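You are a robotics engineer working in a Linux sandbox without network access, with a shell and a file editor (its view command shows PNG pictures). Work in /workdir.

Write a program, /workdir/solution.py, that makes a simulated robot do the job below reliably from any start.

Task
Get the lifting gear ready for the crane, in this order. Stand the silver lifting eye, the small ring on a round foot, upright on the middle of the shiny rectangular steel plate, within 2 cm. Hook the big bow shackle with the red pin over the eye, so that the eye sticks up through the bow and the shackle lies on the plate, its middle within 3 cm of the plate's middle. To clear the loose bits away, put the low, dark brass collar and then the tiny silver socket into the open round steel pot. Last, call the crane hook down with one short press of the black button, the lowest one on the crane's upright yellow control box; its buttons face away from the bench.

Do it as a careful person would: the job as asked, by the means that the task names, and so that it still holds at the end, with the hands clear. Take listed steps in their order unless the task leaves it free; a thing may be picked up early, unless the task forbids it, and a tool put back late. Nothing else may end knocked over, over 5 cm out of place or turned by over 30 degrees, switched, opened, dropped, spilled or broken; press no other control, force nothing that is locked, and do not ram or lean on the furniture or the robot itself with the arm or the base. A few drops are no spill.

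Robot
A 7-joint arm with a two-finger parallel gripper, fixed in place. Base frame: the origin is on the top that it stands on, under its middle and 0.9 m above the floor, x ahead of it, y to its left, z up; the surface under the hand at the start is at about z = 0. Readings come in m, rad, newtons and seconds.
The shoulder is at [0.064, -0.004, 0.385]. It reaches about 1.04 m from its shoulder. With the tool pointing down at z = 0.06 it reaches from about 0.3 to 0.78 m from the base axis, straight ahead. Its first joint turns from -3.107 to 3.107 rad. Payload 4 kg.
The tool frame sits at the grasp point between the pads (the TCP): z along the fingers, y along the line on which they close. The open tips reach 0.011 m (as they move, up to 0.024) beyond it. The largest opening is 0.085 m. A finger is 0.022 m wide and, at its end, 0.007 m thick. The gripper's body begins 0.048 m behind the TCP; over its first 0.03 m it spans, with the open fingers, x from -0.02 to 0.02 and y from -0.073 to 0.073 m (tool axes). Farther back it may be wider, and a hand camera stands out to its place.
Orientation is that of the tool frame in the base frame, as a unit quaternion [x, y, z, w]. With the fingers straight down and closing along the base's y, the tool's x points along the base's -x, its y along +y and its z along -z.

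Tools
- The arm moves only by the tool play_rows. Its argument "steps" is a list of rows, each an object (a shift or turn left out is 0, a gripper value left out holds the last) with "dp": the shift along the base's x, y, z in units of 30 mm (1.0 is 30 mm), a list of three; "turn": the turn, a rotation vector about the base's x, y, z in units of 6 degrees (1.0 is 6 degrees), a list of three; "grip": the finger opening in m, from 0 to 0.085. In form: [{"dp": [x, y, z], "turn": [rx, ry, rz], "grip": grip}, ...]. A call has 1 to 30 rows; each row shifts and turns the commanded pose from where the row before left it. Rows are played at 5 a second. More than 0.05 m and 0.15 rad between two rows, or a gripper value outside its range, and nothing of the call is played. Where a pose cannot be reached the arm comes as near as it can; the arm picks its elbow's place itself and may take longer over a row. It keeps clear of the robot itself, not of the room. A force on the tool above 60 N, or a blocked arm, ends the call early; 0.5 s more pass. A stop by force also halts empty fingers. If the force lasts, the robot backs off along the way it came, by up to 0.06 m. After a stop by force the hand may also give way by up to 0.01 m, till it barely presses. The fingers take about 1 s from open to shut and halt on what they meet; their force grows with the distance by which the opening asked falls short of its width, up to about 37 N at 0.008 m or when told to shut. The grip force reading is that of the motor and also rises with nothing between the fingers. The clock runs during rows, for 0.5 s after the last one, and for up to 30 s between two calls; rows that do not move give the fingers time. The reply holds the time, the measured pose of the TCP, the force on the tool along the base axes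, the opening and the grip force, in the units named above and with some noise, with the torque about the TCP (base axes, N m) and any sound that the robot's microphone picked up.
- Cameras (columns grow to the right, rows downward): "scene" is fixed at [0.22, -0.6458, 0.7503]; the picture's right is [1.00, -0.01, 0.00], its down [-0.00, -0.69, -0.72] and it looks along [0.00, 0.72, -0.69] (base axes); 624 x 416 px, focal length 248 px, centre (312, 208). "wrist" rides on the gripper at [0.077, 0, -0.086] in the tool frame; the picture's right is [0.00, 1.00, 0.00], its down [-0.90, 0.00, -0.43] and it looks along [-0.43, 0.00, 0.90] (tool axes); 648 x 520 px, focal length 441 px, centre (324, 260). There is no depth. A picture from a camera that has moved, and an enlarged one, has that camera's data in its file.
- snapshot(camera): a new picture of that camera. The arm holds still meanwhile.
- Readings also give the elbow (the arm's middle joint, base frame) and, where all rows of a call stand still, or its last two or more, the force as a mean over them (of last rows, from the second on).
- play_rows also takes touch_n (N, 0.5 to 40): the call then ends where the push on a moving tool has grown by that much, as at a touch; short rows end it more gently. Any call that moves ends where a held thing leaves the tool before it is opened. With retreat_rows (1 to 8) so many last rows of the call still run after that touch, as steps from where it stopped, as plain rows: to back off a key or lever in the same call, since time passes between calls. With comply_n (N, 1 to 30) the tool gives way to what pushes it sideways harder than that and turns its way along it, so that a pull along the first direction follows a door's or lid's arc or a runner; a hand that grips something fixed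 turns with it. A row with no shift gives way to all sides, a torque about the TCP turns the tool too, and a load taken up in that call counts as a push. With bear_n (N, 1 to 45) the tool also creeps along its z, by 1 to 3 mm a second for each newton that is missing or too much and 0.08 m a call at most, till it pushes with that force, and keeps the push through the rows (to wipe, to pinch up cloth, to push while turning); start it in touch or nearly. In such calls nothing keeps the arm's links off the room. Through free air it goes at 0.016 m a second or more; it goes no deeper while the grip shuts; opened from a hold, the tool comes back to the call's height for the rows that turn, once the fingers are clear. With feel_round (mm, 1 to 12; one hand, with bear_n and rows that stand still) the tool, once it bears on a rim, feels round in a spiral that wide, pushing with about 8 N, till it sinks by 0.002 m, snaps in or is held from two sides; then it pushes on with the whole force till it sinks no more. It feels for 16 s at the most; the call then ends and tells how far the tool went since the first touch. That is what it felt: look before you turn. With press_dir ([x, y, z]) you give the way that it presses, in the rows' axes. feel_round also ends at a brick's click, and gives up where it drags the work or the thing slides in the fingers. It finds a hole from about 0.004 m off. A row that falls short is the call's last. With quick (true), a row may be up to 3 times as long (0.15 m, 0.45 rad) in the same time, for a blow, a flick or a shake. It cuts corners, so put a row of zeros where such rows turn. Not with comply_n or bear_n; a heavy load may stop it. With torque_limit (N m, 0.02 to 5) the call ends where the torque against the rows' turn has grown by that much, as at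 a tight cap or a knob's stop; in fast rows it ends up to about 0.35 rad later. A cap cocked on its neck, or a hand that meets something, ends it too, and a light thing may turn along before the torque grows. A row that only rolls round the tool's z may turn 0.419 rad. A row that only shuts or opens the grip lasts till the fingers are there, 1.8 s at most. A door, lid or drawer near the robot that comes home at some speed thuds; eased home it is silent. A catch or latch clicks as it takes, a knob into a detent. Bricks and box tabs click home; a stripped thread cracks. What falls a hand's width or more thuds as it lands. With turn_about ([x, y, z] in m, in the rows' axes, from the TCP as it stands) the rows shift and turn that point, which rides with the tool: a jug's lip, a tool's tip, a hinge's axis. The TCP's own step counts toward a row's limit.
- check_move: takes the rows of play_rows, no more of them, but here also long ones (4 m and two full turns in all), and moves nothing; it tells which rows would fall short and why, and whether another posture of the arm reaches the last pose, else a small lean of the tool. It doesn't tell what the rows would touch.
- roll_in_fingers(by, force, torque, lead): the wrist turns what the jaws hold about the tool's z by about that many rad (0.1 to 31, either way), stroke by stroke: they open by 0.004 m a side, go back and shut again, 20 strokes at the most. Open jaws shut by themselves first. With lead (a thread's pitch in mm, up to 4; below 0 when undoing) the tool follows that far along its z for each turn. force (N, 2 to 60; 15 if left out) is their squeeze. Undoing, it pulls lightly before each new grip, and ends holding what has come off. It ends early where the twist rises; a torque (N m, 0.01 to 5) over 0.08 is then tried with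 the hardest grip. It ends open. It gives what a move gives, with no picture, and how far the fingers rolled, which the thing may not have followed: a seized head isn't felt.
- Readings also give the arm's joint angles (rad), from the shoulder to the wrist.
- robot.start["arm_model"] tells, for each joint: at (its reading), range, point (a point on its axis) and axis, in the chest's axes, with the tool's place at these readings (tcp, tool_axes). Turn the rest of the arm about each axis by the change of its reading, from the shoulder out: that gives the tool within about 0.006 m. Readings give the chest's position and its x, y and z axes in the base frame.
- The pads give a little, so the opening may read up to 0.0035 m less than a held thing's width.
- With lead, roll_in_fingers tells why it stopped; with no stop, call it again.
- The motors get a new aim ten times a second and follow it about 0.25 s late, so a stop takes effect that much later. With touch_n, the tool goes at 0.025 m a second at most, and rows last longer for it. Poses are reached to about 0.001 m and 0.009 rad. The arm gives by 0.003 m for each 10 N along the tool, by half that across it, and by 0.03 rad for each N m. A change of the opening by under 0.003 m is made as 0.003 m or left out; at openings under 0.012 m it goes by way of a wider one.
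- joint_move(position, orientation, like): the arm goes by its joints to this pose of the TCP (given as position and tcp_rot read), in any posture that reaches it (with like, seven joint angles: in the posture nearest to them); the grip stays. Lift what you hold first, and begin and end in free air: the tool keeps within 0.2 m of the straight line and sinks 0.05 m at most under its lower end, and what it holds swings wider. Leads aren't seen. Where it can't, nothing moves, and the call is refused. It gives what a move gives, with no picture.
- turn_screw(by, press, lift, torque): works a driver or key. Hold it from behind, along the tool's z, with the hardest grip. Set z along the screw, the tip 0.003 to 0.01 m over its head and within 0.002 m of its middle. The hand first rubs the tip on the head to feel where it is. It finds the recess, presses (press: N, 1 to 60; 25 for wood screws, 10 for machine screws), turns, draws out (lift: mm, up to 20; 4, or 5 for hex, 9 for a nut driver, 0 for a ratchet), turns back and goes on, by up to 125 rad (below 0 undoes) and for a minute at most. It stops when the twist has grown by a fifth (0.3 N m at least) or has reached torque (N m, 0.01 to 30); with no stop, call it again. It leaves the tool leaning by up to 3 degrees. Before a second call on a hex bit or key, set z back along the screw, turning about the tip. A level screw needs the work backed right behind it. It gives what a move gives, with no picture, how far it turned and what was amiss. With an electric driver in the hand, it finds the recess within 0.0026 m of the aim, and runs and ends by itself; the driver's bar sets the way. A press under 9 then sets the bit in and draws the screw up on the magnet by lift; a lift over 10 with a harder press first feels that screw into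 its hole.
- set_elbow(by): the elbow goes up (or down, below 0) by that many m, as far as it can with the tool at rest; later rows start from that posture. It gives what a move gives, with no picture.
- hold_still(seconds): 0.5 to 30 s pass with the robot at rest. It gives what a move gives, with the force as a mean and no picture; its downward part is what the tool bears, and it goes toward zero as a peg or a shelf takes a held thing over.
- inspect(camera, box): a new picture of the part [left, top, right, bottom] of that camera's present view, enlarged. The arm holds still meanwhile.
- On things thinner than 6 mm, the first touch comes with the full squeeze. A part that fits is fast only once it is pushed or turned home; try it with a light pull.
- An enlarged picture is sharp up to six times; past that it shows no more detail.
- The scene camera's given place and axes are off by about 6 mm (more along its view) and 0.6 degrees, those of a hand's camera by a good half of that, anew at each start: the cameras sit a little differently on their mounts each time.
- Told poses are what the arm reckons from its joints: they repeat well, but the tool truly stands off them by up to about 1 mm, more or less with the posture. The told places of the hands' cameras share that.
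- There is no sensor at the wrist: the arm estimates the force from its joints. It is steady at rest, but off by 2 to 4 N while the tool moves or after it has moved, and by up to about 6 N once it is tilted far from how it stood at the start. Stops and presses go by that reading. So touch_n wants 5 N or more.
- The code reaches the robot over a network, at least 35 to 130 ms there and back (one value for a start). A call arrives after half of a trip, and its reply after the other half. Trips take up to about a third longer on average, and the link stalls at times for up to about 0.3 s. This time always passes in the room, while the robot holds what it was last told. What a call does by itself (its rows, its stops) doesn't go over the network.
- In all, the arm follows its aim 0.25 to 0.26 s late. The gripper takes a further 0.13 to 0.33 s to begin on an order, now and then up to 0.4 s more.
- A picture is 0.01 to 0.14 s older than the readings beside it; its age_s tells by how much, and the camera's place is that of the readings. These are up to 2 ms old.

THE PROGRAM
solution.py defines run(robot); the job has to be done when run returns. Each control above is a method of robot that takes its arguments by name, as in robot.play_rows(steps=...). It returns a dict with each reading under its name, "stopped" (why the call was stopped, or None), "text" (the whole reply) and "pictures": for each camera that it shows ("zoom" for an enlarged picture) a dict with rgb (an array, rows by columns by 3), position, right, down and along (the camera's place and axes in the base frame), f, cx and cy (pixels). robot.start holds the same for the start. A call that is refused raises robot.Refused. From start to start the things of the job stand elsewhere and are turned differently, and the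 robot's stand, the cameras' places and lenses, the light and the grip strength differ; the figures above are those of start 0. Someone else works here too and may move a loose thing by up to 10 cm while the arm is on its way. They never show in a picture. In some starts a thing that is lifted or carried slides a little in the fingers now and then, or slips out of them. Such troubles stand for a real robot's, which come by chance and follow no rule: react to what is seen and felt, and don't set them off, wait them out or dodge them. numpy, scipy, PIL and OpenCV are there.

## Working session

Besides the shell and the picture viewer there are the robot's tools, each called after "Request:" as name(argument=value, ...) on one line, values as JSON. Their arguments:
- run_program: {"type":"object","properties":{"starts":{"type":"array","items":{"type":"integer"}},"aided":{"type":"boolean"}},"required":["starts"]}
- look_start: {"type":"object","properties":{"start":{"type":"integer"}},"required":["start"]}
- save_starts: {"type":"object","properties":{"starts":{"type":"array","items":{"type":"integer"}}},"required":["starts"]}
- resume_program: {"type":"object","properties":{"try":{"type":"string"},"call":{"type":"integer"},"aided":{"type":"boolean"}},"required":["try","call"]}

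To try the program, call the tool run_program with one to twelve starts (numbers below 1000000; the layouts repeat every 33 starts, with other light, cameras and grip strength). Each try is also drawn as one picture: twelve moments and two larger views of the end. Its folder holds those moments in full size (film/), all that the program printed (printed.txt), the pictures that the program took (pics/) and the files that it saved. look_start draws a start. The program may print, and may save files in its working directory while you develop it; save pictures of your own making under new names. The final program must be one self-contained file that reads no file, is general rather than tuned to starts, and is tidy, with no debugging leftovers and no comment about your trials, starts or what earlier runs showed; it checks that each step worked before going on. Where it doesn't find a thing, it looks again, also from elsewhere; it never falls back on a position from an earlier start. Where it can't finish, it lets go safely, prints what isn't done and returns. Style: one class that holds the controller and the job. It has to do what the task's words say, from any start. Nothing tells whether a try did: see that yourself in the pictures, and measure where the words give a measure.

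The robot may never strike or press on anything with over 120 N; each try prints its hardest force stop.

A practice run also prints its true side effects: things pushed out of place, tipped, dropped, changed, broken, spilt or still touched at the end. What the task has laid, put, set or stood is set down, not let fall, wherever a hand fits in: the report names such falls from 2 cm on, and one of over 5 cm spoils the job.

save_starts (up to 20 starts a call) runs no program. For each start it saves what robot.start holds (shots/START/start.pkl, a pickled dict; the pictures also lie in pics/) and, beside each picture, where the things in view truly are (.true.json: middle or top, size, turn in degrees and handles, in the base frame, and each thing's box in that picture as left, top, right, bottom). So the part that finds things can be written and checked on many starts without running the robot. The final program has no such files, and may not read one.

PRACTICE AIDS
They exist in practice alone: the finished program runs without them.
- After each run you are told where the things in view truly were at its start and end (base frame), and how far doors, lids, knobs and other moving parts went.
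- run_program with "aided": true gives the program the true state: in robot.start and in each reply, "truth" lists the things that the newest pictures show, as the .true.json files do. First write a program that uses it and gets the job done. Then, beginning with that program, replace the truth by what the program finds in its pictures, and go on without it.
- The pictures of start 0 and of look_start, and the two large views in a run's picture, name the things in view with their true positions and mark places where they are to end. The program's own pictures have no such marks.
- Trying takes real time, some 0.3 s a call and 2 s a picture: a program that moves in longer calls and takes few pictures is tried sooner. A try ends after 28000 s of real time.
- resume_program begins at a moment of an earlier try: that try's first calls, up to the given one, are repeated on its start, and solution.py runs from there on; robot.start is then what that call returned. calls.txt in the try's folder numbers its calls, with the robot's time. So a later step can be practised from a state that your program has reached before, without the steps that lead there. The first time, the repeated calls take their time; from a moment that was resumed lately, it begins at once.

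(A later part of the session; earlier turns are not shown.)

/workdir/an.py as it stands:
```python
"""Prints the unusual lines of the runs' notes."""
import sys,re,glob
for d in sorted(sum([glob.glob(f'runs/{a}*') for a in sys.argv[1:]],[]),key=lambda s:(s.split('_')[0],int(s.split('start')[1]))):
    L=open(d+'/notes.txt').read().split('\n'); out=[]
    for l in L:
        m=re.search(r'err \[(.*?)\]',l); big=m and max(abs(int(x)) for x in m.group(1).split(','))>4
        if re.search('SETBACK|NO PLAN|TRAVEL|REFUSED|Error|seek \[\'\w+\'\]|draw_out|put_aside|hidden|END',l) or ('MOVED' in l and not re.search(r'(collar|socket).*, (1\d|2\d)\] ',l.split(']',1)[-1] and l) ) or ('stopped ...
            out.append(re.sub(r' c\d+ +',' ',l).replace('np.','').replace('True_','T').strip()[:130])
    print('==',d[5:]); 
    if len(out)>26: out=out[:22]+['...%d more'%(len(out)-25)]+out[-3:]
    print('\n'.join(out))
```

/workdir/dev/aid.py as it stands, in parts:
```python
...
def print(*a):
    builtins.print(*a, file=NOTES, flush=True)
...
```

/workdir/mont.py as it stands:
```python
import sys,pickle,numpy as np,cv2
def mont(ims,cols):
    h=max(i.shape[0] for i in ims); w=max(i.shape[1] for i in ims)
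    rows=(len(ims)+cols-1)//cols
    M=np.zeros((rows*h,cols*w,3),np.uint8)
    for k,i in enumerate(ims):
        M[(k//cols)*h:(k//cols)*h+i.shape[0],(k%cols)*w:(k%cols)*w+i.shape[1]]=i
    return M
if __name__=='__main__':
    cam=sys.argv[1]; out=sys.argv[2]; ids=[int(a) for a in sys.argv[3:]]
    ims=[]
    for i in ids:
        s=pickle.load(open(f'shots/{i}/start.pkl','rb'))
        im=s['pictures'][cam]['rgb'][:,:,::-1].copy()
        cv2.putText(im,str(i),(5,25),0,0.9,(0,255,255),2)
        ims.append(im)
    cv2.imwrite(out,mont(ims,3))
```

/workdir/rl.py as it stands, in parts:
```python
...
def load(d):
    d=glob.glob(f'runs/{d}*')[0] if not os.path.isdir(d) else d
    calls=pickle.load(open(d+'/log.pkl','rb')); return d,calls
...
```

Request:
run_program(starts=[0,4,5,14,19,20,27,32], aided=true)

```text
start 0: the program ran to its end; ended at 534 s after 369 calls; force stops 0; side effects: none; picture: runs/017_start0/film.png
truly, at the start (base frame, m): lifting eye middle [0.4, 0.403, 0.031], turned 78.0 degrees; jig plate middle [0.386, 0.151, 0.01], turned -49.0 degrees; big bow shackle middle [0.164, 0.246, 0.014], turned -45.0 degrees; brass collar middle [0.492, 0.349, 0.01], turned 125.0 degrees; oil pot middle [0.58, 0.512, 0.04], turned 130.0 degrees; socket middle [0.57, 0.115, 0.014], turned 60.0 degrees; micrometer middle [0.333, 0.443, 0.008], turned 42.0 degrees; dot marker mark button middle [0.523, 0.601, 0.059], slid to -0.0 (shut 0.0, open 0.005)
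truly, at the end (base frame, m): lifting eye middle [0.387, 0.151, 0.051], turned 130.0 degrees; jig plate middle [0.386, 0.151, 0.01], turned -49.0 degrees; big bow shackle middle [0.38, 0.159, 0.035], turned -50.0 degrees; oil pot middle [0.58, 0.511, 0.04], turned 130.0 degrees; crane hoist down button middle [0.743, 0.116, 0.16], slid to -0.0 (shut 0.0, open 0.005); crane hoist up button middle [0.743, 0.116, 0.23], slid to -0.0 (shut 0.0, open 0.005); crane emergency stop middle [0.762, 0.098, 0.31], slid to 0.0 (shut 0.0, open 0.012)
truly, parts that move: dot marker mark button slides from 0 (shut) to 5 (open) mm: -0 at the start, -0 to -0 on the way, -0 at the end; crane hoist down button slides from 0 (shut) to 5 (open) mm: -0 at the start, -0 to -0 on the way, -0 at the end; crane hoist up button slides from 0 (shut) to 5 (open) mm: -0 at the start, -0 to -0 on the way, -0 at the end; crane emergency stop slides from 0 (shut) to 12 (open) mm: 0 at the start, 0 to 0 on the way, 0 at the end; dot marker power switch turns from 0 (shut) to 90 (open) degrees: 0 at the start, 0 to 0 on the way, 0 at the end; main bench gauge drawer slides from 0 (shut) to 400 (open) mm: 0 at the start, 0 to 0 on the way, 0 at the end; dot marker stylus slides from 0 (shut) to 58 (open) mm: 0 at the start, 0 to 0 on the way, 0 at the end

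start 4: the program ran to its end; ended at 690 s after 540 calls; force stops 0; side effects: none; picture: runs/017_start4/film.png
truly, at the start (base frame, m): lifting eye middle [0.416, 0.26, 0.031], turned 72.0 degrees; jig plate middle [0.295, -0.008, 0.01], turned 129.0 degrees; big bow shackle middle [0.196, 0.189, 0.014], turned -45.0 degrees; brass collar middle [0.604, 0.549, 0.01], turned 71.0 degrees; oil pot middle [0.76, 0.496, 0.04], turned -105.0 degrees; socket middle [0.612, 0.283, 0.014], turned 29.0 degrees; micrometer middle [0.291, 0.414, 0.008], turned 42.0 degrees; crane hoist up button middle [0.708, 0.081, 0.23], slid to -0.0 (shut 0.0, open 0.005); dot marker mark button middle [0.488, 0.566, 0.059], slid to -0.0 (shut 0.0, open 0.005); crane emergency stop middle [0.727, 0.062, 0.31], slid to 0.0 (shut 0.0, open 0.012)
truly, at the end (base frame, m): lifting eye middle [0.295, -0.008, 0.051], turned 130.0 degrees; jig plate middle [0.295, -0.008, 0.01], turned 129.0 degrees; big bow shackle middle [0.303, -0.017, 0.035], turned 132.0 degrees; oil pot middle [0.791, 0.534, 0.04], turned -106.0 degrees; crane hoist down button middle [0.708, 0.081, 0.16], slid to -0.0 (shut 0.0, open 0.005); crane hoist up button middle [0.708, 0.081, 0.23], slid to -0.0 (shut 0.0, open 0.005); crane emergency stop middle [0.727, 0.062, 0.31], slid to 0.0 (shut 0.0, open 0.012)
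truly, parts that move: crane hoist up button slides from 0 (shut) to 5 (open) mm: -0 at the start, -0 to -0 on the way, -0 at the end; dot marker mark button slides from 0 (shut) to 5 (open) mm: -0 at the start, -0 to -0 on the way, -0 at the end; crane emergency stop slides from 0 (shut) to 12 (open) mm: 0 at the start, 0 to 0 on the way, 0 at the end; crane hoist down button slides from 0 (shut) to 5 (open) mm: -0 at the start, -0 to -0 on the way, -0 at the end; dot marker power switch turns from 0 (shut) to 90 (open) degrees: 0 at the start, 0 to 0 on the way, 0 at the end; main bench gauge drawer slides from 0 (shut) to 400 (open) mm: 0 at the start, 0 to 0 on the way, 0 at the end

start 5: the program ran to its end; ended at 245 s after 154 calls; force stops 0; side effects: none; picture: runs/017_start5/film.png
truly, at the start (base frame, m): lifting eye middle [0.543, 0.15, 0.031], turned 90.0 degrees; jig plate middle [0.333, -0.101, 0.01], turned 129.0 degrees; big bow shackle middle [0.271, 0.111, 0.014], turned -90.0 degrees; brass collar middle [0.607, 0.114, 0.01], turned 113.0 degrees; oil pot middle [0.872, -0.164, 0.04], turned 175.0 degrees; socket middle [0.566, 0.045, 0.014], turned -90.0 degrees; crane hoist down button middle [0.458, -0.294, 0.16], slid to -0.0 (shut 0.0, open 0.005); crane emergency stop middle [0.458, -0.32, 0.31], slid to 0.0 (shut 0.0, open 0.012); crane hoist up button middle [0.458, -0.294, 0.23], slid to -0.0 (shut 0.0, open 0.005)
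truly, at the end (base frame, m): lifting eye middle [0.333, -0.102, 0.051], turned 130.0 degrees; jig plate middle [0.333, -0.101, 0.01], turned 129.0 degrees; big bow shackle middle [0.342, -0.112, 0.034], turned 129.0 degrees; oil pot middle [0.872, -0.164, 0.04], turned 175.0 degrees; crane hoist down button middle [0.458, -0.294, 0.16], slid to -0.0 (shut 0.0, open 0.005); crane hoist up button middle [0.458, -0.294, 0.23], slid to -0.0 (shut 0.0, open 0.005); crane emergency stop middle [0.458, -0.32, 0.31], slid to 0.0 (shut 0.0, open 0.012)
truly, parts that move: crane hoist down button slides from 0 (shut) to 5 (open) mm: -0 at the start, -0 to -0 on the way, -0 at the end; crane emergency stop slides from 0 (shut) to 12 (open) mm: 0 at the start, 0 to 0 on the way, 0 at the end; crane hoist up button slides from 0 (shut) to 5 (open) mm: -0 at the start, -0 to -0 on the way, -0 at the end; dot marker mark button slides from 0 (shut) to 5 (open) mm: -0 at the start, -0 to -0 on the way, -0 at the end; dot marker stylus slides from 0 (shut) to 58 (open) mm: 0 at the start, 0 to 0 on the way, 0 at the end; dot marker power switch turns from 0 (shut) to 90 (open) degrees: 0 at the start, 0 to 0 on the way, 0 at the end; main bench gauge drawer slides from 0 (shut) to 400 (open) mm: 0 at the start, 0 to 0 on the way, 0 at the end

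start 14: the program ran to its end; ended at 589 s after 376 calls; force stops 0; side effects: none; picture: runs/017_start14/film.png
truly, at the start (base frame, m): lifting eye middle [0.284, 0.566, 0.031], turned 135.0 degrees; jig plate middle [0.37, 0.33, 0.01], turned 142.0 degrees; big bow shackle middle [0.058, 0.348, 0.014], turned -45.0 degrees; brass collar middle [0.557, 0.674, 0.01], turned -57.0 degrees; oil pot middle [0.701, 0.592, 0.04], turned -5.0 degrees; socket middle [0.491, 0.619, 0.014], turned -139.0 degrees
truly, at the end (base frame, m): lifting eye middle [0.374, 0.356, 0.051], turned 163.0 degrees; jig plate middle [0.37, 0.33, 0.01], turned 142.0 degrees; big bow shackle middle [0.281, 0.217, 0.015], turned 27.0 degrees; brass collar middle [0.557, 0.674, 0.01], turned -57.0 degrees; oil pot middle [0.701, 0.592, 0.04], turned -5.0 degrees; socket middle [0.491, 0.619, 0.014], turned -139.0 degrees; dot marker mark button middle [0.311, 0.672, 0.059], slid to -0.0 (shut 0.0, open 0.005); dot marker stylus middle [0.325, 0.778, 0.174], slid to 0.0 (shut 0.0, open 0.058)
truly, parts that move: crane hoist down button slides from 0 (shut) to 5 (open) mm: -0 at the start, -0 to -0 on the way, -0 at the end; crane emergency stop slides from 0 (shut) to 12 (open) mm: 0 at the start, 0 to 0 on the way, 0 at the end; crane hoist up button slides from 0 (shut) to 5 (open) mm: -0 at the start, -0 to -0 on the way, -0 at the end; dot marker stylus slides from 0 (shut) to 58 (open) mm: 0 at the start, 0 to 0 on the way, 0 at the end; dot marker mark button slides from 0 (shut) to 5 (open) mm: -0 at the start, -0 to -0 on the way, -0 at the end; dot marker power switch turns from 0 (shut) to 90 (open) degrees: 0 at the start, 0 to 0 on the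 way, 0 at the end
Not done: stand the eye on the plate (the eye slipped out of the fingers)
Not done: hook the shackle over the eye (the eye slipped out of the fingers)
Not done: put the collar into the pot (the eye slipped out of the fingers)
Not done: put the socket into the pot (the eye slipped out of the fingers)
Not done: call the hook down (the eye slipped out of the fingers)

start 19: the program ran to its end; ended at 399 s after 278 calls; force stops 0; side effects: none; picture: runs/017_start19/film.png
truly, at the start (base frame, m): lifting eye middle [0.33, 0.299, 0.031], turned 80.0 degrees; jig plate middle [0.297, 0.008, 0.01], turned 108.0 degrees; big bow shackle middle [0.179, 0.261, 0.014], turned -45.0 degrees; brass collar middle [0.431, 0.53, 0.01], turned -65.0 degrees; oil pot middle [0.471, 0.151, 0.04], turned -125.0 degrees; socket middle [0.574, 0.434, 0.014], turned -17.0 degrees; crane hoist down button middle [0.743, 0.116, 0.16], slid to -0.0 (shut 0.0, open 0.005); micrometer middle [0.227, 0.43, 0.008], turned 42.0 degrees; paste tin middle [0.205, 0.672, 0.035], turned 42.0 degrees; wire brush middle [-0.035, 0.46, 0.02], turned 45.0 degrees; hand file middle [0.0, 0.283, 0.011], turned 42.0 degrees; dot marker mark button middle [0.523, 0.601, 0.059], slid to -0.0 (shut 0.0, open 0.005); dot marker stylus middle [0.538, 0.707, 0.174], slid to 0.0 (shut 0.0, open 0.058)
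truly, at the end (base frame, m): lifting eye middle [0.298, 0.007, 0.051], turned 109.0 degrees; jig plate middle [0.297, 0.008, 0.01], turned 108.0 degrees; big bow shackle middle [0.302, -0.004, 0.034], turned 110.0 degrees; oil pot middle [0.471, 0.151, 0.04], turned -124.0 degrees; crane hoist down button middle [0.743, 0.116, 0.16], slid to -0.0 (shut 0.0, open 0.005); crane hoist up button middle [0.743, 0.116, 0.23], slid to -0.0 (shut 0.0, open 0.005); crane emergency stop middle [0.762, 0.098, 0.31], slid to 0.0 (shut 0.0, open 0.012)
truly, parts that move: crane hoist down button slides from 0 (shut) to 5 (open) mm: -0 at the start, -0 to -0 on the way, -0 at the end; dot marker mark button slides from 0 (shut) to 5 (open) mm: -0 at the start, -0 to -0 on the way, -0 at the end; dot marker stylus slides from 0 (shut) to 58 (open) mm: 0 at the start, 0 to 0 on the way, 0 at the end; crane hoist up button slides from 0 (shut) to 5 (open) mm: -0 at the start, -0 to -0 on the way, -0 at the end; crane emergency stop slides from 0 (shut) to 12 (open) mm: 0 at the start, 0 to 0 on the way, 0 at the end; dot marker power switch turns from 0 (shut) to 90 (open) degrees: 0 at the start, 0 to 0 on the way, 0 at the end; main bench gauge drawer slides from 0 (shut) to 400 (open) mm: 0 at the start, 0 to 0 on the way, 0 at the end; main bench drill drawer slides from 0 (shut) to 400 (open) mm: 0 at the start, 0 to 0 on the way, 0 at the end

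start 20: the program ran to its end; ended at 272 s after 171 calls; force stops 0; side effects: none; picture: runs/017_start20/film.png
truly, at the start (base frame, m): lifting eye middle [0.4, 0.32, 0.031], turned -49.0 degrees; jig plate middle [0.385, 0.12, 0.01], turned -7.0 degrees; big bow shackle middle [0.098, 0.272, 0.014], turned -90.0 degrees; brass collar middle [0.789, 0.173, 0.01], turned 93.0 degrees; oil pot middle [0.636, -0.035, 0.04], turned 99.0 degrees; socket middle [0.552, 0.104, 0.014], turned 140.0 degrees
truly, at the end (base frame, m): lifting eye middle [0.386, 0.12, 0.051], turned -7.0 degrees; jig plate middle [0.385, 0.12, 0.01], turned -7.0 degrees; big bow shackle middle [0.376, 0.122, 0.035], turned -9.0 degrees; oil pot middle [0.636, -0.034, 0.04], turned 99.0 degrees; crane hoist down button middle [0.508, -0.244, 0.16], slid to -0.0 (shut 0.0, open 0.005); crane hoist up button middle [0.508, -0.244, 0.23], slid to -0.0 (shut 0.0, open 0.005); crane emergency stop middle [0.508, -0.27, 0.31], slid to 0.0 (shut 0.0, open 0.012)
truly, parts that move: dot marker mark button slides from 0 (shut) to 5 (open) mm: -0 at the start, -0 to -0 on the way, -0 at the end; crane hoist down button slides from 0 (shut) to 5 (open) mm: -0 at the start, -0 to -0 on the way, -0 at the end; crane emergency stop slides from 0 (shut) to 12 (open) mm: 0 at the start, 0 to 0 on the way, 0 at the end; crane hoist up button slides from 0 (shut) to 5 (open) mm: -0 at the start, -0 to -0 on the way, -0 at the end; dot marker power switch turns from 0 (shut) to 90 (open) degrees: 0 at the start, 0 to 0 on the way, 0 at the end

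start 27: the program ran to its end; ended at 248 s after 149 calls; force stops 0; side effects: none; picture: runs/017_start27/film.png
truly, at the start (base frame, m): lifting eye middle [0.559, 0.15, 0.031], turned 90.0 degrees; jig plate middle [0.308, -0.118, 0.01], turned 170.0 degrees; big bow shackle middle [0.408, 0.125, 0.014], turned -90.0 degrees; brass collar middle [0.599, 0.014, 0.01], turned -26.0 degrees; oil pot middle [0.884, -0.146, 0.04], turned 80.0 degrees; socket middle [0.742, -0.186, 0.014], turned 150.0 degrees; crane hoist down button middle [0.458, -0.294, 0.16], slid to -0.0 (shut 0.0, open 0.005); crane emergency stop middle [0.458, -0.32, 0.31], slid to 0.0 (shut 0.0, open 0.012); crane hoist up button middle [0.458, -0.294, 0.23], slid to -0.0 (shut 0.0, open 0.005)
truly, at the end (base frame, m): lifting eye middle [0.311, -0.118, 0.051], turned -10.0 degrees; jig plate middle [0.308, -0.118, 0.01], turned 170.0 degrees; big bow shackle middle [0.323, -0.121, 0.034], turned 171.0 degrees; oil pot middle [0.887, -0.146, 0.04], turned 80.0 degrees; crane hoist down button middle [0.458, -0.294, 0.16], slid to -0.0 (shut 0.0, open 0.005); crane hoist up button middle [0.458, -0.294, 0.23], slid to -0.0 (shut 0.0, open 0.005); crane emergency stop middle [0.458, -0.32, 0.31], slid to 0.0 (shut 0.0, open 0.012)
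truly, parts that move: crane hoist down button slides from 0 (shut) to 5 (open) mm: -0 at the start, -0 to -0 on the way, -0 at the end; crane emergency stop slides from 0 (shut) to 12 (open) mm: 0 at the start, 0 to 0 on the way, 0 at the end; crane hoist up button slides from 0 (shut) to 5 (open) mm: -0 at the start, -0 to -0 on the way, -0 at the end; dot marker mark button slides from 0 (shut) to 5 (open) mm: -0 at the start, -0 to -0 on the way, -0 at the end; dot marker stylus slides from 0 (shut) to 58 (open) mm: 0 at the start, 0 to 0 on the way, 0 at the end; dot marker power switch turns from 0 (shut) to 90 (open) degrees: 0 at the start, 0 to 0 on the way, 0 at the end; main bench gauge drawer slides from 0 (shut) to 400 (open) mm: 0 at the start, 0 to 0 on the way, 0 at the end

start 32: the program ran to its end; ended at 456 s after 315 calls; force stops 0; side effects: none; picture: runs/017_start32/film.png
truly, at the start (base frame, m): lifting eye middle [0.067, 0.415, 0.031], turned -55.0 degrees; jig plate middle [0.295, 0.321, 0.01], turned -46.0 degrees; big bow shackle middle [0.024, 0.267, 0.014], turned 0.0 degrees; brass collar middle [0.075, 0.53, 0.01], turned 164.0 degrees; oil pot middle [0.232, 0.757, 0.04], turned 173.0 degrees; socket middle [0.387, 0.639, 0.014], turned -4.0 degrees; crane emergency stop middle [0.519, 0.558, 0.31], slid to 0.0 (shut 0.0, open 0.012)
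truly, at the end (base frame, m): lifting eye middle [0.296, 0.321, 0.051], turned -46.0 degrees; jig plate middle [0.295, 0.321, 0.01], turned -46.0 degrees; big bow shackle middle [0.052, 0.274, 0.014], turned 16.0 degrees; brass collar middle [0.075, 0.53, 0.01], turned 164.0 degrees; oil pot middle [0.232, 0.757, 0.04], turned 173.0 degrees; socket middle [0.387, 0.639, 0.014], turned -4.0 degrees; wire brush middle [-0.3, 0.25, 0.02], turned 90.0 degrees
truly, parts that move: crane emergency stop slides from 0 (shut) to 12 (open) mm: 0 at the start, 0 to 0 on the way, 0 at the end; crane hoist down button slides from 0 (shut) to 5 (open) mm: -0 at the start, -0 to -0 on the way, -0 at the end; crane hoist up button slides from 0 (shut) to 5 (open) mm: -0 at the start, -0 to -0 on the way, -0 at the end; dot marker power switch turns from 0 (shut) to 90 (open) degrees: 0 at the start, 0 to 0 on the way, 0 at the end; dot marker mark button slides from 0 (shut) to 5 (open) mm: -0 at the start, -0 to -0 on the way, -0 at the end
Not done: hook the shackle over the eye (the fingers missed the shackle)
Not done: put the collar into the pot (the fingers missed the shackle)
Not done: put the socket into the pot (the fingers missed the shackle)
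Not done: call the hook down (the fingers missed the shackle)
```

```bash
cd /workdir && python an.py 017
```

```text
== 017_start0
6 t10 box scene True 0.66 [725, 97, 0] 44.9 err [-27, -1, 0]
50 t77 NO PLAN plan_grasp
50 t77 draw_out_shackle
50 t77 plan draw_out_shackle [0.07, 0.0, 0.22]
60 t93 SETBACK the fingers missed the shackle
64 t96 NO PLAN plan_grasp
64 t96 draw_out_shackle
64 t96 plan draw_out_shackle [0.07, 0.0, 0.23]
74 t113 SETBACK the fingers missed the shackle
78 t116 NO PLAN plan_grasp
78 t116 draw_out_shackle
78 t116 plan draw_out_shackle [0.06, 0.0, 0.25]
88 t133 SETBACK the fingers missed the shackle
92 t136 NO PLAN plan_grasp
92 t136 draw_out_shackle
92 t136 plan draw_out_shackle [0.06, 0.0, 0.25]
102 t153 SETBACK the fingers missed the shackle
106 t157 NO PLAN plan_grasp
106 t157 draw_out_shackle
106 t157 plan draw_out_shackle [0.06, 0.0, 0.25]
116 t174 SETBACK the fingers missed the shackle
120 t177 NO PLAN plan_grasp
...38 more
256 t374 SETBACK the fingers missed the shackle
281 t409 stopped stopped in row 10: the force on the tool changed b [0.7, -0.2, -13.8]
369 t534 END [T, T, T, T, True]
== 017_start4
6 t8 box scene True 0.65 [699, 65, 0] 45.0 err [-18, -5, 0]
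46 t72 MOVED lifting eye [416, 260, 31] [415, 315, 31] 74.0 0
73 t110 NO PLAN plan_grasp
73 t110 draw_out_shackle
73 t110 plan draw_out_shackle [0.04, -0.0, 0.19]
83 t126 SETBACK the fingers missed the shackle
87 t130 NO PLAN plan_grasp
87 t130 draw_out_shackle
87 t130 plan draw_out_shackle [0.04, -0.0, 0.17]
97 t147 SETBACK the fingers missed the shackle
101 t150 NO PLAN plan_grasp
101 t150 draw_out_shackle
101 t150 plan draw_out_shackle [0.04, 0.0, 0.15]
111 t167 SETBACK the fingers missed the shackle
115 t171 NO PLAN plan_grasp
115 t171 draw_out_shackle
115 t171 plan draw_out_shackle [0.04, -0.0, 0.12]
125 t188 SETBACK the fingers missed the shackle
129 t192 NO PLAN plan_grasp
129 t192 draw_out_shackle
129 t192 plan draw_out_shackle [0.03, -0.0, 0.09]
139 t208 SETBACK the fingers missed the shackle
...67 more
467 t572 seek ['collar']
490 t608 MOVED oil pot [785, 526, 40] [796, 534, 40] -108.0 0
540 t690 END [T, T, T, T, True]
== 017_start5
6 t10 box scene True 0.74 [466, -288, 0] 0.8 err [9, 6, 0]
75 t115 stopped stopped in row 10: the force on the tool changed b [-1.5, 1.7, -11.1]
154 t245 END [T, T, T, T, True]
== 017_start14
56 t84 NO PLAN plan_grasp
56 t84 draw_out_shackle
56 t84 plan draw_out_shackle [0.0, 0.0, -0.79]
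66 t100 SETBACK the fingers missed the shackle
69 t104 NO PLAN plan_grasp
69 t104 draw_out_shackle
69 t104 plan draw_out_shackle [-0.01, 0.0, -0.8]
79 t120 SETBACK the fingers missed the shackle
82 t123 NO PLAN plan_grasp
82 t123 draw_out_shackle
82 t123 plan draw_out_shackle [-0.02, -0.0, -0.8]
92 t140 SETBACK the fingers missed the shackle
95 t143 NO PLAN plan_grasp
95 t143 draw_out_shackle
95 t143 plan draw_out_shackle [0.15, -0.07, 0.43]
105 t159 SETBACK the fingers missed the shackle
108 t163 NO PLAN plan_grasp
108 t163 draw_out_shackle
108 t163 plan draw_out_shackle [-0.04, 0.0, -0.8]
118 t179 SETBACK the fingers missed the shackle
122 t183 NO PLAN plan_grasp
122 t183 draw_out_shackle
...44 more
374 t579 stopped stopped in row 30: the held thing left the tool; t [0.9, 1.4, -3.5]
374 t587 SETBACK the eye slipped out of the fingers
376 t589 END [False, False, False_, False_, False]
== 017_start19
6 t9 box scene True 0.63 [733, 91, 0] 44.8 err [-25, -11, 0]
53 t80 NO PLAN plan_grasp
53 t80 draw_out_shackle
53 t80 plan draw_out_shackle [0.05, -0.0, 0.19]
63 t96 SETBACK the fingers missed the shackle
67 t100 NO PLAN plan_grasp
67 t100 draw_out_shackle
67 t100 plan draw_out_shackle [0.05, -0.0, 0.21]
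77 t116 SETBACK the fingers missed the shackle
81 t120 NO PLAN plan_grasp
81 t120 draw_out_shackle
81 t120 plan draw_out_shackle [0.05, -0.0, 0.22]
91 t136 SETBACK the fingers missed the shackle
95 t140 NO PLAN plan_grasp
95 t140 draw_out_shackle
95 t140 plan draw_out_shackle [0.04, -0.0, 0.24]
105 t156 SETBACK the fingers missed the shackle
109 t160 NO PLAN plan_grasp
109 t160 draw_out_shackle
109 t160 plan draw_out_shackle [0.04, -0.0, 0.26]
119 t176 SETBACK the fingers missed the shackle
123 t180 NO PLAN plan_grasp
...13 more
165 t240 plan draw_out_shackle [0.02, 0.0, 0.25]
175 t256 SETBACK the fingers missed the shackle
278 t399 END [T, T, T, T, True]
== 017_start20
57 t108 NO PLAN plan_grasp
57 t108 draw_out_shackle
57 t108 plan draw_out_shackle [0.07, -0.02, 0.14]
65 t123 plan draw_out_shackle [0.07, -0.02, 0.14]
150 t234 stopped stopped in row 12: the force on the tool changed b [0.0, 1.6, 0.1]
157 t244 confirm socket True 0.69/0.69   err [0, -1, -20] yaw 0 tilt 0/0
171 t272 END [T, T, T, T, True]
== 017_start27
6 t10 box scene True 0.77 [455, -281, 0] 0.7 err [-3, 13, 0]
136 t219 confirm socket True 0.08/0.63/0.69   err [1, -7, -19] yaw 0 tilt 0/13
149 t248 END [T, T, T, T, True]
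== 017_start32
6 t9 box scene True 0.71 [485, 532, 0] 89.7 err [-26, 8, 0]
13 t18 confirm plate False 0.76/0.79   err [-2, 0, 0] yaw 0 tilt 0/0
52 t74 NO PLAN plan_grasp
52 t74 draw_out_shackle
52 t74 plan draw_out_shackle [0.18, -0.05, -0.41]
62 t90 SETBACK the fingers missed the shackle
66 t94 NO PLAN plan_grasp
66 t94 draw_out_shackle
66 t94 plan draw_out_shackle [0.17, -0.03, -0.23]
76 t111 SETBACK the fingers missed the shackle
80 t114 NO PLAN plan_grasp
80 t114 draw_out_shackle
80 t114 plan draw_out_shackle [0.17, -0.04, -0.27]
90 t131 SETBACK the fingers missed the shackle
94 t134 NO PLAN plan_grasp
94 t134 draw_out_shackle
94 t134 plan draw_out_shackle [0.17, -0.04, -0.37]
104 t151 SETBACK the fingers missed the shackle
108 t155 NO PLAN plan_grasp
108 t155 draw_out_shackle
108 t155 plan draw_out_shackle [0.18, -0.05, -0.5]
118 t171 SETBACK the fingers missed the shackle
...54 more
304 t437 plan draw_out_shackle [0.06, 0.04, 0.66]
314 t454 SETBACK the fingers missed the shackle
315 t456 END [T, False_, False_, False_, False]/workdir/an.py:7: SyntaxWarning: invalid escape sequence '\['
  if re.search('SETBACK|NO PLAN|TRAVEL|REFUSED|Error|seek \[\'\w+\'\]|draw_out|put_aside|hidden|END',l) or ('MOVED' in l and not re.search(r'(collar|socket).*, (1\d|2\d)\] ',l.split(']',1)[-1] and l) ) or ('stopped' in l and 'changed by' not in l) or ('False' in l and not big) or ('False' not in l and big):
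```

```bash
cd /workdir && sed -i "s/re.search('SETBACK/re.search(r'SETBACK/; s/seek \\\\\[\\\\'\\\\w+\\\\'\\\\\]/seek ..\\\\w+..\$/" an.py && grep -n SETBACK an.py | cut -c1-150; export OMP_NUM_THREADS=1; cat > calls.py <<'E'
import sys,numpy as np
from rl import *
d,c=load(sys.argv[1])
for i in range(int(sys.argv[2]),int(sys.argv[3])):
    n,k,r,st=c[i]
    if r is None: print(i,n,'refused'); continue
    g=[x['grip'] for x in k.get('steps',[]) if 'grip' in x]
    print(i,n[:8],len(k.get('steps',[])),np.round(g,3).tolist(),k.get('touch_n',''),np.round(np.array(r['position'])*1000).astype(int).tolist(),'op',r['opening'],'gf',r['grasp_force'],'F',np.round(r['force'],1).tolist(),(r.get('stopped') or '')[:40],r.get('heard') or '')
E
python calls.py 017_start0 50 62; sed -n '/^ 50 /,/^ 64 /p' runs/017_start0/notes.txt; python calls.py 017_start20 58 70;  sed -n '/^ 57 /,/^ 70 /p' runs/017_start20/notes.txt
```

```text
7:        if re.search(r'SETBACK|NO PLAN|TRAVEL|REFUSED|Error|seek ..\w+..$|draw_out|put_aside|hidden|END',l) or ('MOVED' in l and not re.search(r'(co
 50 t77 c13   confirm shackle True 0.83/0.82   err [1, -2, 0] yaw -0 tilt 0/3
 50 t77 c15   NO PLAN plan_grasp
 50 t77 c15 draw_out_shackle
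 50 t77 c15   plan draw_out_shackle [0.07, 0.0, 0.22]
 50 t77 c15 grasp shackle
 51 t80 c16   plan plan_grasp [0.0, 0.05, 0.0, 6.36]
 53 t83 c16   confirm shackle True 0.83/0.83   err [2, -2, 0] yaw -1 tilt 0/3
 56 t86 c16   confirm shackle True 0.79/0.79   err [1, -1, 0] yaw -1 tilt 0/3
 60 t93 c16 SETBACK the fingers missed the shackle
 60 t93 c16 recover
 61 t95 c16 hook_shackle
 61 t95 c16 look_at shackle
 64 t96 c17   confirm shackle True 0.82/0.82   err [1, -2, 0] yaw -1 tilt 0/3
58 play_row 1 [0.085]  [133, 298, 208] op 0.0851 gf 0.0 F [1.2, 0.8, -0.4]  
59 play_row 19 []  [124, 297, 124] op 0.0851 gf 0.0 F [-2.2, 0.5, 0.4]  
 57 t108 c20   confirm shackle True 0.81/0.81   err [1, 0, 0] yaw -0 tilt 0/3
 57 t108 c22   NO PLAN plan_grasp
 57 t108 c22 draw_out_shackle
 57 t108 c23   plan draw_out_shackle [0.07, -0.02, 0.14]
 57 t108 c23 grasp shackle
 58 t111 c23   plan plan_grasp [-0.0, -0.05, 0.0, 8.87]
 60 t116 c23   confirm shackle True 0.78/0.79   err [0, -2, 0] yaw -0 tilt 0/3
 63 t119 c23   confirm shackle True 0.76/0.76   err [0, -2, 0] yaw -0 tilt 0/3
 65 t123 c24   plan draw_out_shackle [0.07, -0.02, 0.14]
 66 t127 c24 let_go
 69 t132 c24 hook_shackle
 69 t132 c24 look_at shackle
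 72 t134 c24   confirm shackle True 0.82/0.82   err [1, -1, 0] yaw -1 tilt 0/3
 72 t134 c25   plan plan_grasp [0.0, -0.01, 0.0, 0.95]
 72 t134 c25 grasp shackle
 73 t136 c25   plan plan_grasp [0.0, -0.01, 0.0, 0.29]
 75 t143 c26   confirm shackle True 0.82/0.82   err [1, 1, 0] yaw -1 tilt 0/3
 78 t145 c26   confirm shackle True 0.82/0.82   err [1, 1, 0] yaw -1 tilt 0/3
 82 t153 c26   load shackle 0.79/0.63 [26, 0, 17] err [0, 2, 0] yaw 0 tilt 0/3 op 0.0748
 82 t153 c26 bring eye
 82 t153 c26   plan plan_setting [-0.0, 0.0, -0.0, 1.16]
 84 t159 c27   load shackle 0.80/0.77 [26, 0, 17] err [0, 0, 0] yaw -0 tilt 0/3 op 0.0748
 86 t159 c27   confirm eye True 0.62/0.61/0.67   err [1, 1, 0] yaw -0 tilt 0/0
 88 t161 c27   load shackle 0.81/0.81 [26, 0, 17] err [0, 0, 0] yaw 0 tilt 0/4 op 0.0748
 90 t161 c27   confirm eye True 0.68/0.68   err [0, 1, 0] yaw -0 tilt 0/0
 93 t165 c27 stopped stopped in row 9: the force on the tool changed by [-1.6, 0.0, -14.1]
 93 t168 c27   lowered 0 [-1.6, 0.0, -14.1]
 93 t168 c27 let_go
 95 t170 c27 look_at shackle eye plate
 98 t172 c27   confirm shackle True 0.80/0.80   err [1, 1, -1] yaw 1 tilt 0/3
 99 t172 c27   confirm eye True 0.86/0.86   err [0, 1, 0] yaw 0 tilt 0/0
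 99 t172 c27   confirm plate True 0.99/0.99   err [0, 1, 0] yaw -0 tilt 0/0
 99 t172 c28 put_in_pot collar
 99 t172 c28 look_at pot
102 t176 c28   confirm pot True 0.93/0.93   err [1, 0, 0] yaw 0 tilt 0/0
102 t176 c28 look_at collar
105 t180 c28   confirm collar True 0.83/0.83   err [0, -1, 0] yaw 0 tilt 0/0
105 t180 c28 grasp collar
106 t182 c29   plan plan_grasp [1.08, 0.17, -0.0, 0.74]
109 t184 c29   confirm collar True 0.83/0.83   err [0, -1, 0] yaw 0 tilt 0/0
113 t187 c29   confirm collar True 0.79/0.79   err [0, -1, 0] yaw 0 tilt 0/0
116 t194 c29   load collar  [-2, 0, 34] err [1, -1, 0] yaw 0 tilt 1/1 op 0.0361
116 t194 c29 bring pot
116 t194 c30   plan plan_release [0.57, -0.05, 0.0, -0.0, -0.0, 0.04]
117 t199 c30   load collar  [-2, 0, 34] err [0, -2, 0] yaw 0 tilt 12/13 op 0.0361
119 t199 c30   confirm pot True 0.84/0.84   err [0, -1, 0] yaw 0 tilt 0/0
121 t204 c30 let_go
122 t204 c30 MOVED brass collar [635, -35, 37] [634, -35, 16] 65.0 0
124 t209 c30 look_at pot collar
127 t211 c30   confirm pot True 0.95/0.95   err [0, -1, 0] yaw 0 tilt 0/0
128 t211 c30   confirm collar True 0.91/0.91   err [-1, -1, 1] yaw 0 tilt 0/0
128 t211 c30 put_in_pot socket
128 t211 c30 look_at pot
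131 t213 c31   confirm pot True 0.95/0.95   err [0, -1, 0] yaw 0 tilt 0/0
131 t213 c31 look_at socket
134 t215 c31   confirm socket True 0.70/0.70   err [0, -1, 0] yaw 0 tilt 0/0
134 t215 c31 grasp socket
135 t216 c32   plan plan_grasp [0.59, 0.01, 0.0, 0.16]
138 t218 c32   confirm socket True 0.65/0.66   err [0, -1, 0] yaw 0 tilt 0/0
142 t222 c32   confirm socket True 0.67/0.67   err [0, 0, 0] yaw 0 tilt 0/0
145 t229 c32   load socket  [0, 0, 41] err [0, -1, 0] yaw 0 tilt 0/1 op 0.0171
145 t229 c32 bring pot
145 t229 c32   plan plan_release [0.15, -0.0, -0.15, 0.0, -0.01, 0.03]
146 t233 c33   load socket  [0, 0, 41] err [1, -1, 0] yaw 0 tilt 9/10 op 0.0171
148 t233 c33   confirm pot True 0.83/0.86   err [0, -1, 0] yaw 0 tilt 0/0
150 t234 c33 stopped stopped in row 12: the force on the tool changed b [0.0, 1.6, 0.1]
150 t238 c33 let_go
153 t242 c33 look_at pot socket
156 t244 c33   confirm pot True 0.95/0.95   err [0, -1, 0] yaw 0 tilt 0/0
157 t244 c33   confirm socket True 0.69/0.69   err [0, -1, -20] yaw 0 tilt 0/0
157 t244 c33 call_hook
157 t244 c33 look_at plate
159 t247 c34   confirm plate True 0.99/0.99   err [1, -1, 0] yaw -0 tilt 0/0
159 t247 c34 look_at shackle eye plate
162 t249 c34   confirm shackle True 0.73/0.73   err [1, 0, -1] yaw 1 tilt 0/3
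163 t249 c34   confirm eye True 0.83/0.83   err [1, 0, 0] yaw -0 tilt 0/0
163 t249 c34   confirm plate True 0.99/0.99   err [1, -1, 0] yaw -0 tilt 0/0
166 t258 c35   box wrist True 0.80 [509, -245, 0] -0.8 err [1, -1, 0]
167 t261 c35   plan plan_press [-0.81, -0.42, 1.27]
170 t268 c35 heard click
171 t272 c35 END [np.True_, np.True_, np.True_, np.True_, True]Traceback (most recent call last):
  File "/workdir/calls.py", line 8, in <module>
    print(i,n[:8],len(k.get('steps',[])),np.round(g,3).tolist(),k.get('touch_n',''),np.round(np.array(r['position'])*1000).astype(int).tolist(),'op',r['opening'],'gf',r['grasp_force'],'F',np.round(r['force'],1).tolist(),(r.get('stopped') or '')[:40],r.get('heard') or '')
                                                                                                      ~^^^^^^^^^^^^
KeyError: 'position'
Traceback (most recent call last):
  File "/workdir/calls.py", line 8, in <module>
    print(i,n[:8],len(k.get('steps',[])),np.round(g,3).tolist(),k.get('touch_n',''),np.round(np.array(r['position'])*1000).astype(int).tolist(),'op',r['opening'],'gf',r['grasp_force'],'F',np.round(r['force'],1).tolist(),(r.get('stopped') or '')[:40],r.get('heard') or '')
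                                                                                                      ~^^^^^^^^^^^^
KeyError: 'position'
```

```bash
cd /workdir && sed -i "s/    g=\[x/    if 'position' not in r: continue\n    g=[x/" calls.py; export OMP_NUM_THREADS=1; python calls.py 017_start0 54 62;  python calls.py 017_start20 61 68; python calls.py 017_start14 60 67; python calls.py 017_start32 56 63; grep -h "plan plan_grasp" runs/017_start{0,14,32}/notes.txt | awk '{print $NF}' | tr '\n' ' '
```

```text
54 play_row 1 [0.041]  [207, 254, 121] op 0.0409 gf 0.2 F [-0.5, -2.1, 0.3]  
55 play_row 3 []  [206, 254, 76] op 0.0409 gf 0.1 F [0.1, -1.1, 1.1]  
57 play_row 5 [] 10 [205, 256, 26] op 0.0409 gf 0.0 F [-0.2, -0.4, 0.7]  
58 play_row 1 [0.0]  [205, 256, 27] op 0.03 gf 36.6 F [-1.3, 1.4, 0.0]  
59 play_row 1 [0.041]  [204, 255, 26] op 0.0409 gf 0.3 F [-0.1, -1.3, 0.7]  
60 play_row 6 []  [207, 254, 122] op 0.0409 gf 0.0 F [0.0, -0.5, -0.3]  
61 hold_sti 0 []  [207, 254, 122] op 0.0409 gf 0.0 F [-0.1, -0.6, -0.2]  
61 play_row 1 [0.041]  [124, 297, 124] op 0.0409 gf 0.2 F [-2.3, 0.5, 0.6]  
62 play_row 3 []  [124, 293, 79] op 0.0409 gf 0.0 F [-0.7, -0.6, -0.1]  
64 play_row 5 [] 10 [124, 293, 29] op 0.0409 gf 0.0 F [-1.0, 0.5, 0.0]  
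65 play_row 1 [0.0]  [124, 294, 30] op 0.0224 gf 43.1 F [-0.5, 1.7, -0.3]  
66 play_row 12 [] 25 [188, 276, 28] op 0.0224 gf 42.9 F [-1.7, 0.6, -0.5]  
67 play_row 1 [0.042]  [189, 277, 30] op 0.0428 gf 0.1 F [-0.3, -0.4, -1.1]  
60 play_row 1 [0.041]  [101, 358, 121] op 0.0413 gf 0.0 F [-0.9, 2.2, -0.6]  
61 play_row 3 []  [100, 358, 77] op 0.0413 gf 0.1 F [-1.8, -1.7, 1.2]  
63 play_row 5 [] 10 [100, 358, 26] op 0.0413 gf 0.3 F [-0.7, 0.2, -0.4]  
64 play_row 1 [0.0]  [99, 359, 26] op 0.0304 gf 24.8 F [-2.4, 4.0, -1.1]  
65 play_row 1 [0.041]  [100, 357, 26] op 0.0413 gf 0.0 F [-0.9, 1.7, -0.9]  
66 play_row 6 []  [100, 358, 122] op 0.0413 gf 0.1 F [-0.8, 0.8, -2.8]  
56 play_row 1 [0.041]  [44, 304, 121] op 0.0413 gf 0.1 F [0.5, 0.0, 0.8]  
57 play_row 3 []  [46, 303, 76] op 0.0413 gf 0.0 F [1.8, 1.4, -0.1]  
59 play_row 5 [] 10 [45, 303, 27] op 0.0413 gf 0.0 F [1.3, 0.8, 1.1]  
60 play_row 1 [0.0]  [44, 303, 27] op 0.03 gf 25.7 F [-1.0, 1.4, 0.7]  
61 play_row 1 [0.041]  [45, 303, 26] op 0.0408 gf 0.1 F [1.6, 1.0, 0.9]  
62 play_row 6 []  [46, 303, 122] op 0.0408 gf 0.0 F [0.5, 0.3, -0.2]  
0.99] 6.36] 6.44] 6.38] 6.08] 6.49] 6.18] 6.81] 6.58] 6.78] 6.35] 6.15] 6.97] 6.48] 6.95] 6.19] 0.66] 0.33] 0.39] 0.5] 0.42] 0.93] 6.47] 6.66] 6.24] 6.06] 6.23] 6.74] 6.18] 6.39] 6.06] 0.39] 0.0] 6.68] 0.51] 0.86] 0.26] 0.77] 0.21] 0.66] 1.07] 1.12] 1.8] 1.18] 1.78] 0.33] 6.24] 6.55] 6.56] 6.16] 6.24] 6.18] 6.65] 6.61] 6.27] 6.28] 6.52] 6.78] 6.66] 6.71] 6.81] 6.17] 6.33] 6.8] 6.06] 
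```

```bash
cd /workdir && sed -n '/^1[5-9][0-9] /,$p' runs/017_start14/notes.txt | grep -v "confirm.*True\|look_at\|recover" | sed 's/ c[0-9]* / /' | cut -c1-140 | awk '$1>=190' | head -120
```

```text
193 t292   NO PLAN plan_grasp
193 t292 draw_out_shackle
193 t292   plan draw_out_shackle [0.13, -0.07, 0.3]
193 t292 grasp shackle
194 t296   plan plan_grasp [-0.0, 0.0, -0.0, 6.68]
203 t309 SETBACK the fingers missed the shackle
204 t311 hook_shackle
207 t313   plan plan_grasp [0.02, -0.15, 0.05, 0.51]
207 t313 grasp shackle
208 t315   plan plan_grasp [0.02, -0.15, 0.05, 0.86]
216 t329 stopped stopped in row 9: the held thing left the tool; th [0.6, 0.1, -2.8]
216 t332 SETBACK the shackle slipped out of the fingers
218 t334 hook_shackle
218 t334 seek ['shackle']
224 t344   plan plan_grasp [0.01, -0.13, 0.01, 0.26]
224 t344 grasp shackle
225 t347   plan plan_grasp [0.01, -0.13, 0.01, 0.77]
234 t363   load shackle 0.78/0.80 [28, 1, 15] err [0, -1, 1] yaw 1 tilt 0/5 op 0.0752
234 t363 bring eye
234 t363   plan plan_setting [-0.0, 0.0, -0.0, 1.31]
235 t363 MOVED lifting eye [371, 330, 51] [419, 318, 51] 105.0 0
236 t368   load shackle 0.33/0.65 [17, 0, 32] err [-2, 1, -1] yaw -1 tilt 22/39 op 0.0749
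238 t368   confirm eye False 0.05/0.06/0.09   err [-44, 13, 0] yaw 40 tilt 0/0
241 t374   confirm eye False 0.00/0.13/0.22   err [-44, 12, 0] yaw 35 tilt 0/0
242 t374   confirm eye False 0.30/0.31/0.34   err [-77, 10, 0] yaw -63 tilt 0/0
242 t374 seek ['eye']
250 t399   TRAVEL False off 89 [0.9, 0.45, 0.14, -1.54, 0.01, 0.0] [1.3, 0.5, 0.4, 2.1, 0.3, 0.3, -0.9]
250 t399 SETBACK there is no clear way to bring the shackle to the eye
252 t406 put_aside
252 t406   plan plan_setting [-0.01, -0.01, 0.0, 39.76]
254 t409 stopped stopped in row 7: the held thing left the tool; th [0.4, 0.3, -0.6]
254 t412 SETBACK the shackle slipped out of the fingers
256 t415 stand_eye
261 t419 grasp eye
262 t421   plan plan_grasp [-0.0, -0.31, -0.0, 0.21]
272 t433 stopped stopped in row 7: the held thing left the tool; th [-0.5, 0.3, -0.3]
272 t435 SETBACK the eye slipped out of the fingers
274 t437 stand_eye
276 t441 seek ['eye']
279 t443   confirm eye False 0.75/0.75  leak 0.13 err [0, -2, 0] yaw 1 tilt 0/0
282 t448   confirm eye False 0.60/0.62/0.69  leak 0.14 err [0, -2, 0] yaw 0 tilt 0/0
283 t448   confirm eye False 0.30/0.35/0.36   err [4, -11, -16] yaw -56 tilt 104/0
286 t456   confirm eye False 0.31/0.31/0.35   err [47, 11, 0] yaw -69 tilt 0/0
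292 t469 grasp eye
293 t472   plan plan_grasp [-0.0, -0.35, -0.0, 0.66]
303 t487   load eye  [17, 0, 49] err [0, 0, 0] yaw -0 tilt 1/0 op 0.0129
303 t487 bring plate
303 t487   plan plan_setting [0.0, 0.0, 0.0, 1.0]
304 t487 stopped stopped in row 8: the held thing left the tool; th [1.2, -0.4, -1.5]
304 t490 SETBACK the eye slipped out of the fingers
306 t492 stand_eye
308 t496 seek ['eye']
311 t498   confirm eye False 0.34/0.34/0.36   err [8, 1, 7] yaw -1 tilt 0/127
315 t505 grasp eye
316 t507   plan plan_grasp [0.01, -0.14, -0.03, 1.07]
320 t511   plan plan_grasp [0.0, 0.07, -0.02, 1.12]
332 t526 SETBACK the hand fell short
334 t529 put_aside
334 t529   plan plan_setting [0.01, -0.0, 0.01, 1.48]
337 t536 stopped stopped in row 7: the force on the tool changed by [-0.5, 0.7, -3.0]
337 t537   lowered 4 [-0.5, 0.7, -3.0]
337 t537 let_go
339 t540 stand_eye
344 t545 grasp eye
345 t547   plan plan_grasp [-0.0, -0.32, 0.01, 1.8]
352 t554 SETBACK the hand fell short
353 t556 stand_eye
358 t562 grasp eye
359 t563   plan plan_grasp [0.01, -0.36, -0.03, 1.18]
363 t567   plan plan_grasp [-0.0, -0.24, -0.0, 1.78]
373 t579   load eye  [-36, 0, 12] err [0, -1, 1] yaw -1 tilt 109/105 op 0.0505
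373 t579 bring plate
373 t579   plan plan_setting [-0.0, -0.0, 0.15, 0.01]
374 t579 heard thud
374 t579 stopped stopped in row 30: the held thing left the tool; t [0.9, 1.4, -3.5]
374 t587 SETBACK the eye slipped out of the fingers
376 t589 END [False, False, np.False_, np.False_, False]
```

```bash
cd /workdir && export OMP_NUM_THREADS=1; python calls.py 017_start14 214 219; python calls.py 017_start14 230 237; python calls.py 017_start14 250 256; python calls.py 017_start14 269 274;  python calls.py 017_start14 299 306; python calls.py 017_start14 328 339;  python calls.py 017_start14 349 353; python calls.py 017_start14 369 377; python - <<'E'
import pickle
c=pickle.load(open('runs/017_start14/log.pkl','rb'))
print(c[216][2]['text'][:900]); print(c[332][2]['text'][:700])
E
```

```text
214 play_row 5 [] 10 [56, 355, 20] op 0.0851 gf 0.1 F [-1.3, -0.3, -0.3]  
215 play_row 1 [0.0]  [55, 353, 20] op 0.0752 gf 24.5 F [-2.0, -2.3, 0.2]  
216 play_row 9 []  [60, 352, 114] op 0.0013 gf 1.0 F [0.6, 0.1, -2.8] stopped in row 9: the held thing left th 
217 hold_sti 0 []  [60, 352, 113] op 0.0 gf 20.3 F [0.5, -0.3, -2.8]  
218 play_row 1 []  [60, 352, 130] op 0.0 gf 20.1 F [0.6, -0.1, 0.0]  
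231 play_row 5 [] 10 [61, 355, 19] op 0.0851 gf 0.0 F [-2.0, -0.1, 0.5]  
232 play_row 1 [0.0]  [61, 355, 19] op 0.0752 gf 24.5 F [1.5, 0.9, 0.9]  
233 play_row 9 []  [64, 352, 112] op 0.0752 gf 24.8 F [-0.9, 0.6, -15.9]  
235 play_row 18 []  [343, 352, 138] op 0.0749 gf 24.2 F [-4.8, 1.2, -11.7]  
251 hold_sti 0 []  [370, 313, 213] op 0.0742 gf 23.0 F [-0.6, 0.5, -14.6]  
252 play_row 1 []  [370, 313, 213] op 0.0742 gf 23.5 F [-0.9, 0.6, -14.3]  
253 play_row 12 []  [254, 210, 109] op 0.0733 gf 20.4 F [0.4, 0.8, -13.6]  
254 play_row 9 [] 15 [255, 210, 60] op 0.0409 gf 1.6 F [0.4, 0.3, -0.6] stopped in row 7: the held thing left th 
255 hold_sti 0 []  [255, 210, 60] op 0.0 gf 20.3 F [-1.6, -0.9, -0.2]  
270 play_row 5 [] 10 [420, 319, 72] op 0.0389 gf 0.2 F [0.3, 1.5, 0.5]  
271 play_row 1 [0.0]  [420, 319, 72] op 0.0129 gf 24.5 F [0.3, 1.6, 1.3]  
272 play_row 9 []  [418, 325, 144] op 0.0 gf 20.5 F [-0.5, 0.3, -0.3] stopped in row 7: the held thing left th 
273 hold_sti 0 []  [418, 325, 144] op 0.0 gf 20.1 F [-1.8, 1.4, -1.4]  
301 play_row 5 [] 10 [424, 315, 72] op 0.0393 gf 0.0 F [-1.1, 0.1, 0.3]  
302 play_row 1 [0.0]  [424, 315, 72] op 0.0129 gf 24.9 F [-0.7, 0.1, 0.3]  
303 play_row 9 []  [422, 324, 165] op 0.0129 gf 24.6 F [0.1, -0.3, -3.4]  
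304 play_row 9 []  [368, 329, 180] op 0.0 gf 18.9 F [1.2, -0.4, -1.5] stopped in row 8: the held thing left th 
305 hold_sti 0 []  [368, 329, 180] op 0.0 gf 19.5 F [0.8, -0.2, -1.5]  
328 play_row 5 [] 10 [466, 372, 27] op 0.0785 gf 0.0 F [-1.1, 0.8, 0.2]  
329 play_row 1 [0.0]  [471, 372, 33] op 0.0505 gf 24.9 F [3.9, 0.2, 5.3]  
330 play_row 8 []  [473, 380, 113] op 0.0505 gf 24.2 F [0.0, 2.4, -2.8]  
331 play_row 1 []  [469, 380, 107] op 0.0505 gf 25.0 F [1.3, 2.6, -4.6]  
332 play_row 4 []  [472, 374, 64] op 0.0505 gf 24.9 F [-0.9, 0.6, -2.4]  
333 hold_sti 0 []  [472, 374, 65] op 0.0505 gf 23.9 F [-1.0, 0.5, -2.1]  
334 play_row 6 []  [470, 375, 130] op 0.0505 gf 24.9 F [-0.3, -1.1, -1.8]  
335 play_row 9 []  [490, 420, 110] op 0.0502 gf 24.1 F [-2.8, 1.4, -4.0]  
336 play_row 9 [] 7 [489, 420, 39] op 0.0502 gf 23.6 F [-1.6, 0.6, -1.4]  
337 play_row 9 [] 7 [490, 420, 33] op 0.0502 gf 24.3 F [-0.5, 0.7, -3.0] stopped in row 7: the force on the tool  
338 play_row 1 [0.075]  [489, 420, 34] op 0.0756 gf 0.1 F [-0.1, 0.9, -1.0]  
349 play_row 1 [0.078]  [503, 430, 118] op 0.0785 gf 0.1 F [-1.2, 0.0, -0.5]  
350 play_row 3 []  [505, 429, 82] op 0.0785 gf 0.1 F [0.9, 1.4, -1.7]  
351 play_row 1 []  [503, 428, 90] op 0.0785 gf 0.1 F [0.2, 0.5, -1.4]  
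352 play_row 2 []  [503, 430, 118] op 0.0785 gf 0.0 F [-1.1, 2.4, -0.2]  
371 play_row 5 [] 10 [497, 424, 25] op 0.0785 gf 0.1 F [-2.0, 0.3, -0.4]  
372 play_row 1 [0.0]  [497, 424, 25] op 0.0505 gf 24.8 F [-2.2, 0.3, -0.9]  
373 play_row 9 []  [505, 429, 118] op 0.0505 gf 24.8 F [0.3, 0.0, -4.9]  
374 play_row 30 []  [370, 340, 171] op 0.038 gf 0.7 F [0.9, 1.4, -3.5] stopped in row 30: the held thing left t thud
375 hold_sti 0 []  [370, 340, 171] op 0.0 gf 17.8 F [-0.1, 1.9, -3.6]  
376 play_row 1 []  [370, 340, 171] op 0.0 gf 18.1 F [-0.1, 2.0, -3.2]  
time: 332.1
position: [0.06, 0.3523, 0.1135]
tcp_rot: [0.97, -0.23, -0.068, -0.044]
force: [0.6, 0.1, -2.8]
torque: [0.04, 0.05, -0.05]
opening: 0.0013
grasp_force: 1.0
joint angles: [1.634, 0.634, 0.234, 2.292, -1.131, 0.29, -0.815]
elbow: [0.05, 0.2501, 0.7228]
joints allow a turn about the tool's z of: [2.443, -6.283]
chest position: [0.0001, 0.0001, 0.385]
chest axes: [[1.0, 0.0, 0.0], [0.0, 1.0, 0.0], [0.0, 0.0, 1.0]]
stopped in row 9: the held thing left the tool; the commanded pose is now the measured one
time: 525.5
position: [0.4717, 0.3742, 0.0643]
tcp_rot: [0.916, 0.313, -0.228, 0.1]
force: [-0.9, 0.6, -2.4]
torque: [-0.04, -0.18, -0.07]
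opening: 0.0505
grasp_force: 24.9
joint angles: [0.688, 1.415, -0.215, 0.552, 0.197, 1.691, -0.145]
elbow: [0.3851, 0.259, 0.452]
joints allow a turn about the tool's z of: [3.142, -3.316]
chest position: [0.0001, 0.0001, 0.385]
chest axes: [[1.0, 0.0, 0.0], [0.0, 1.0, 0.0], [0.0, 0.0, 1.0]]
```

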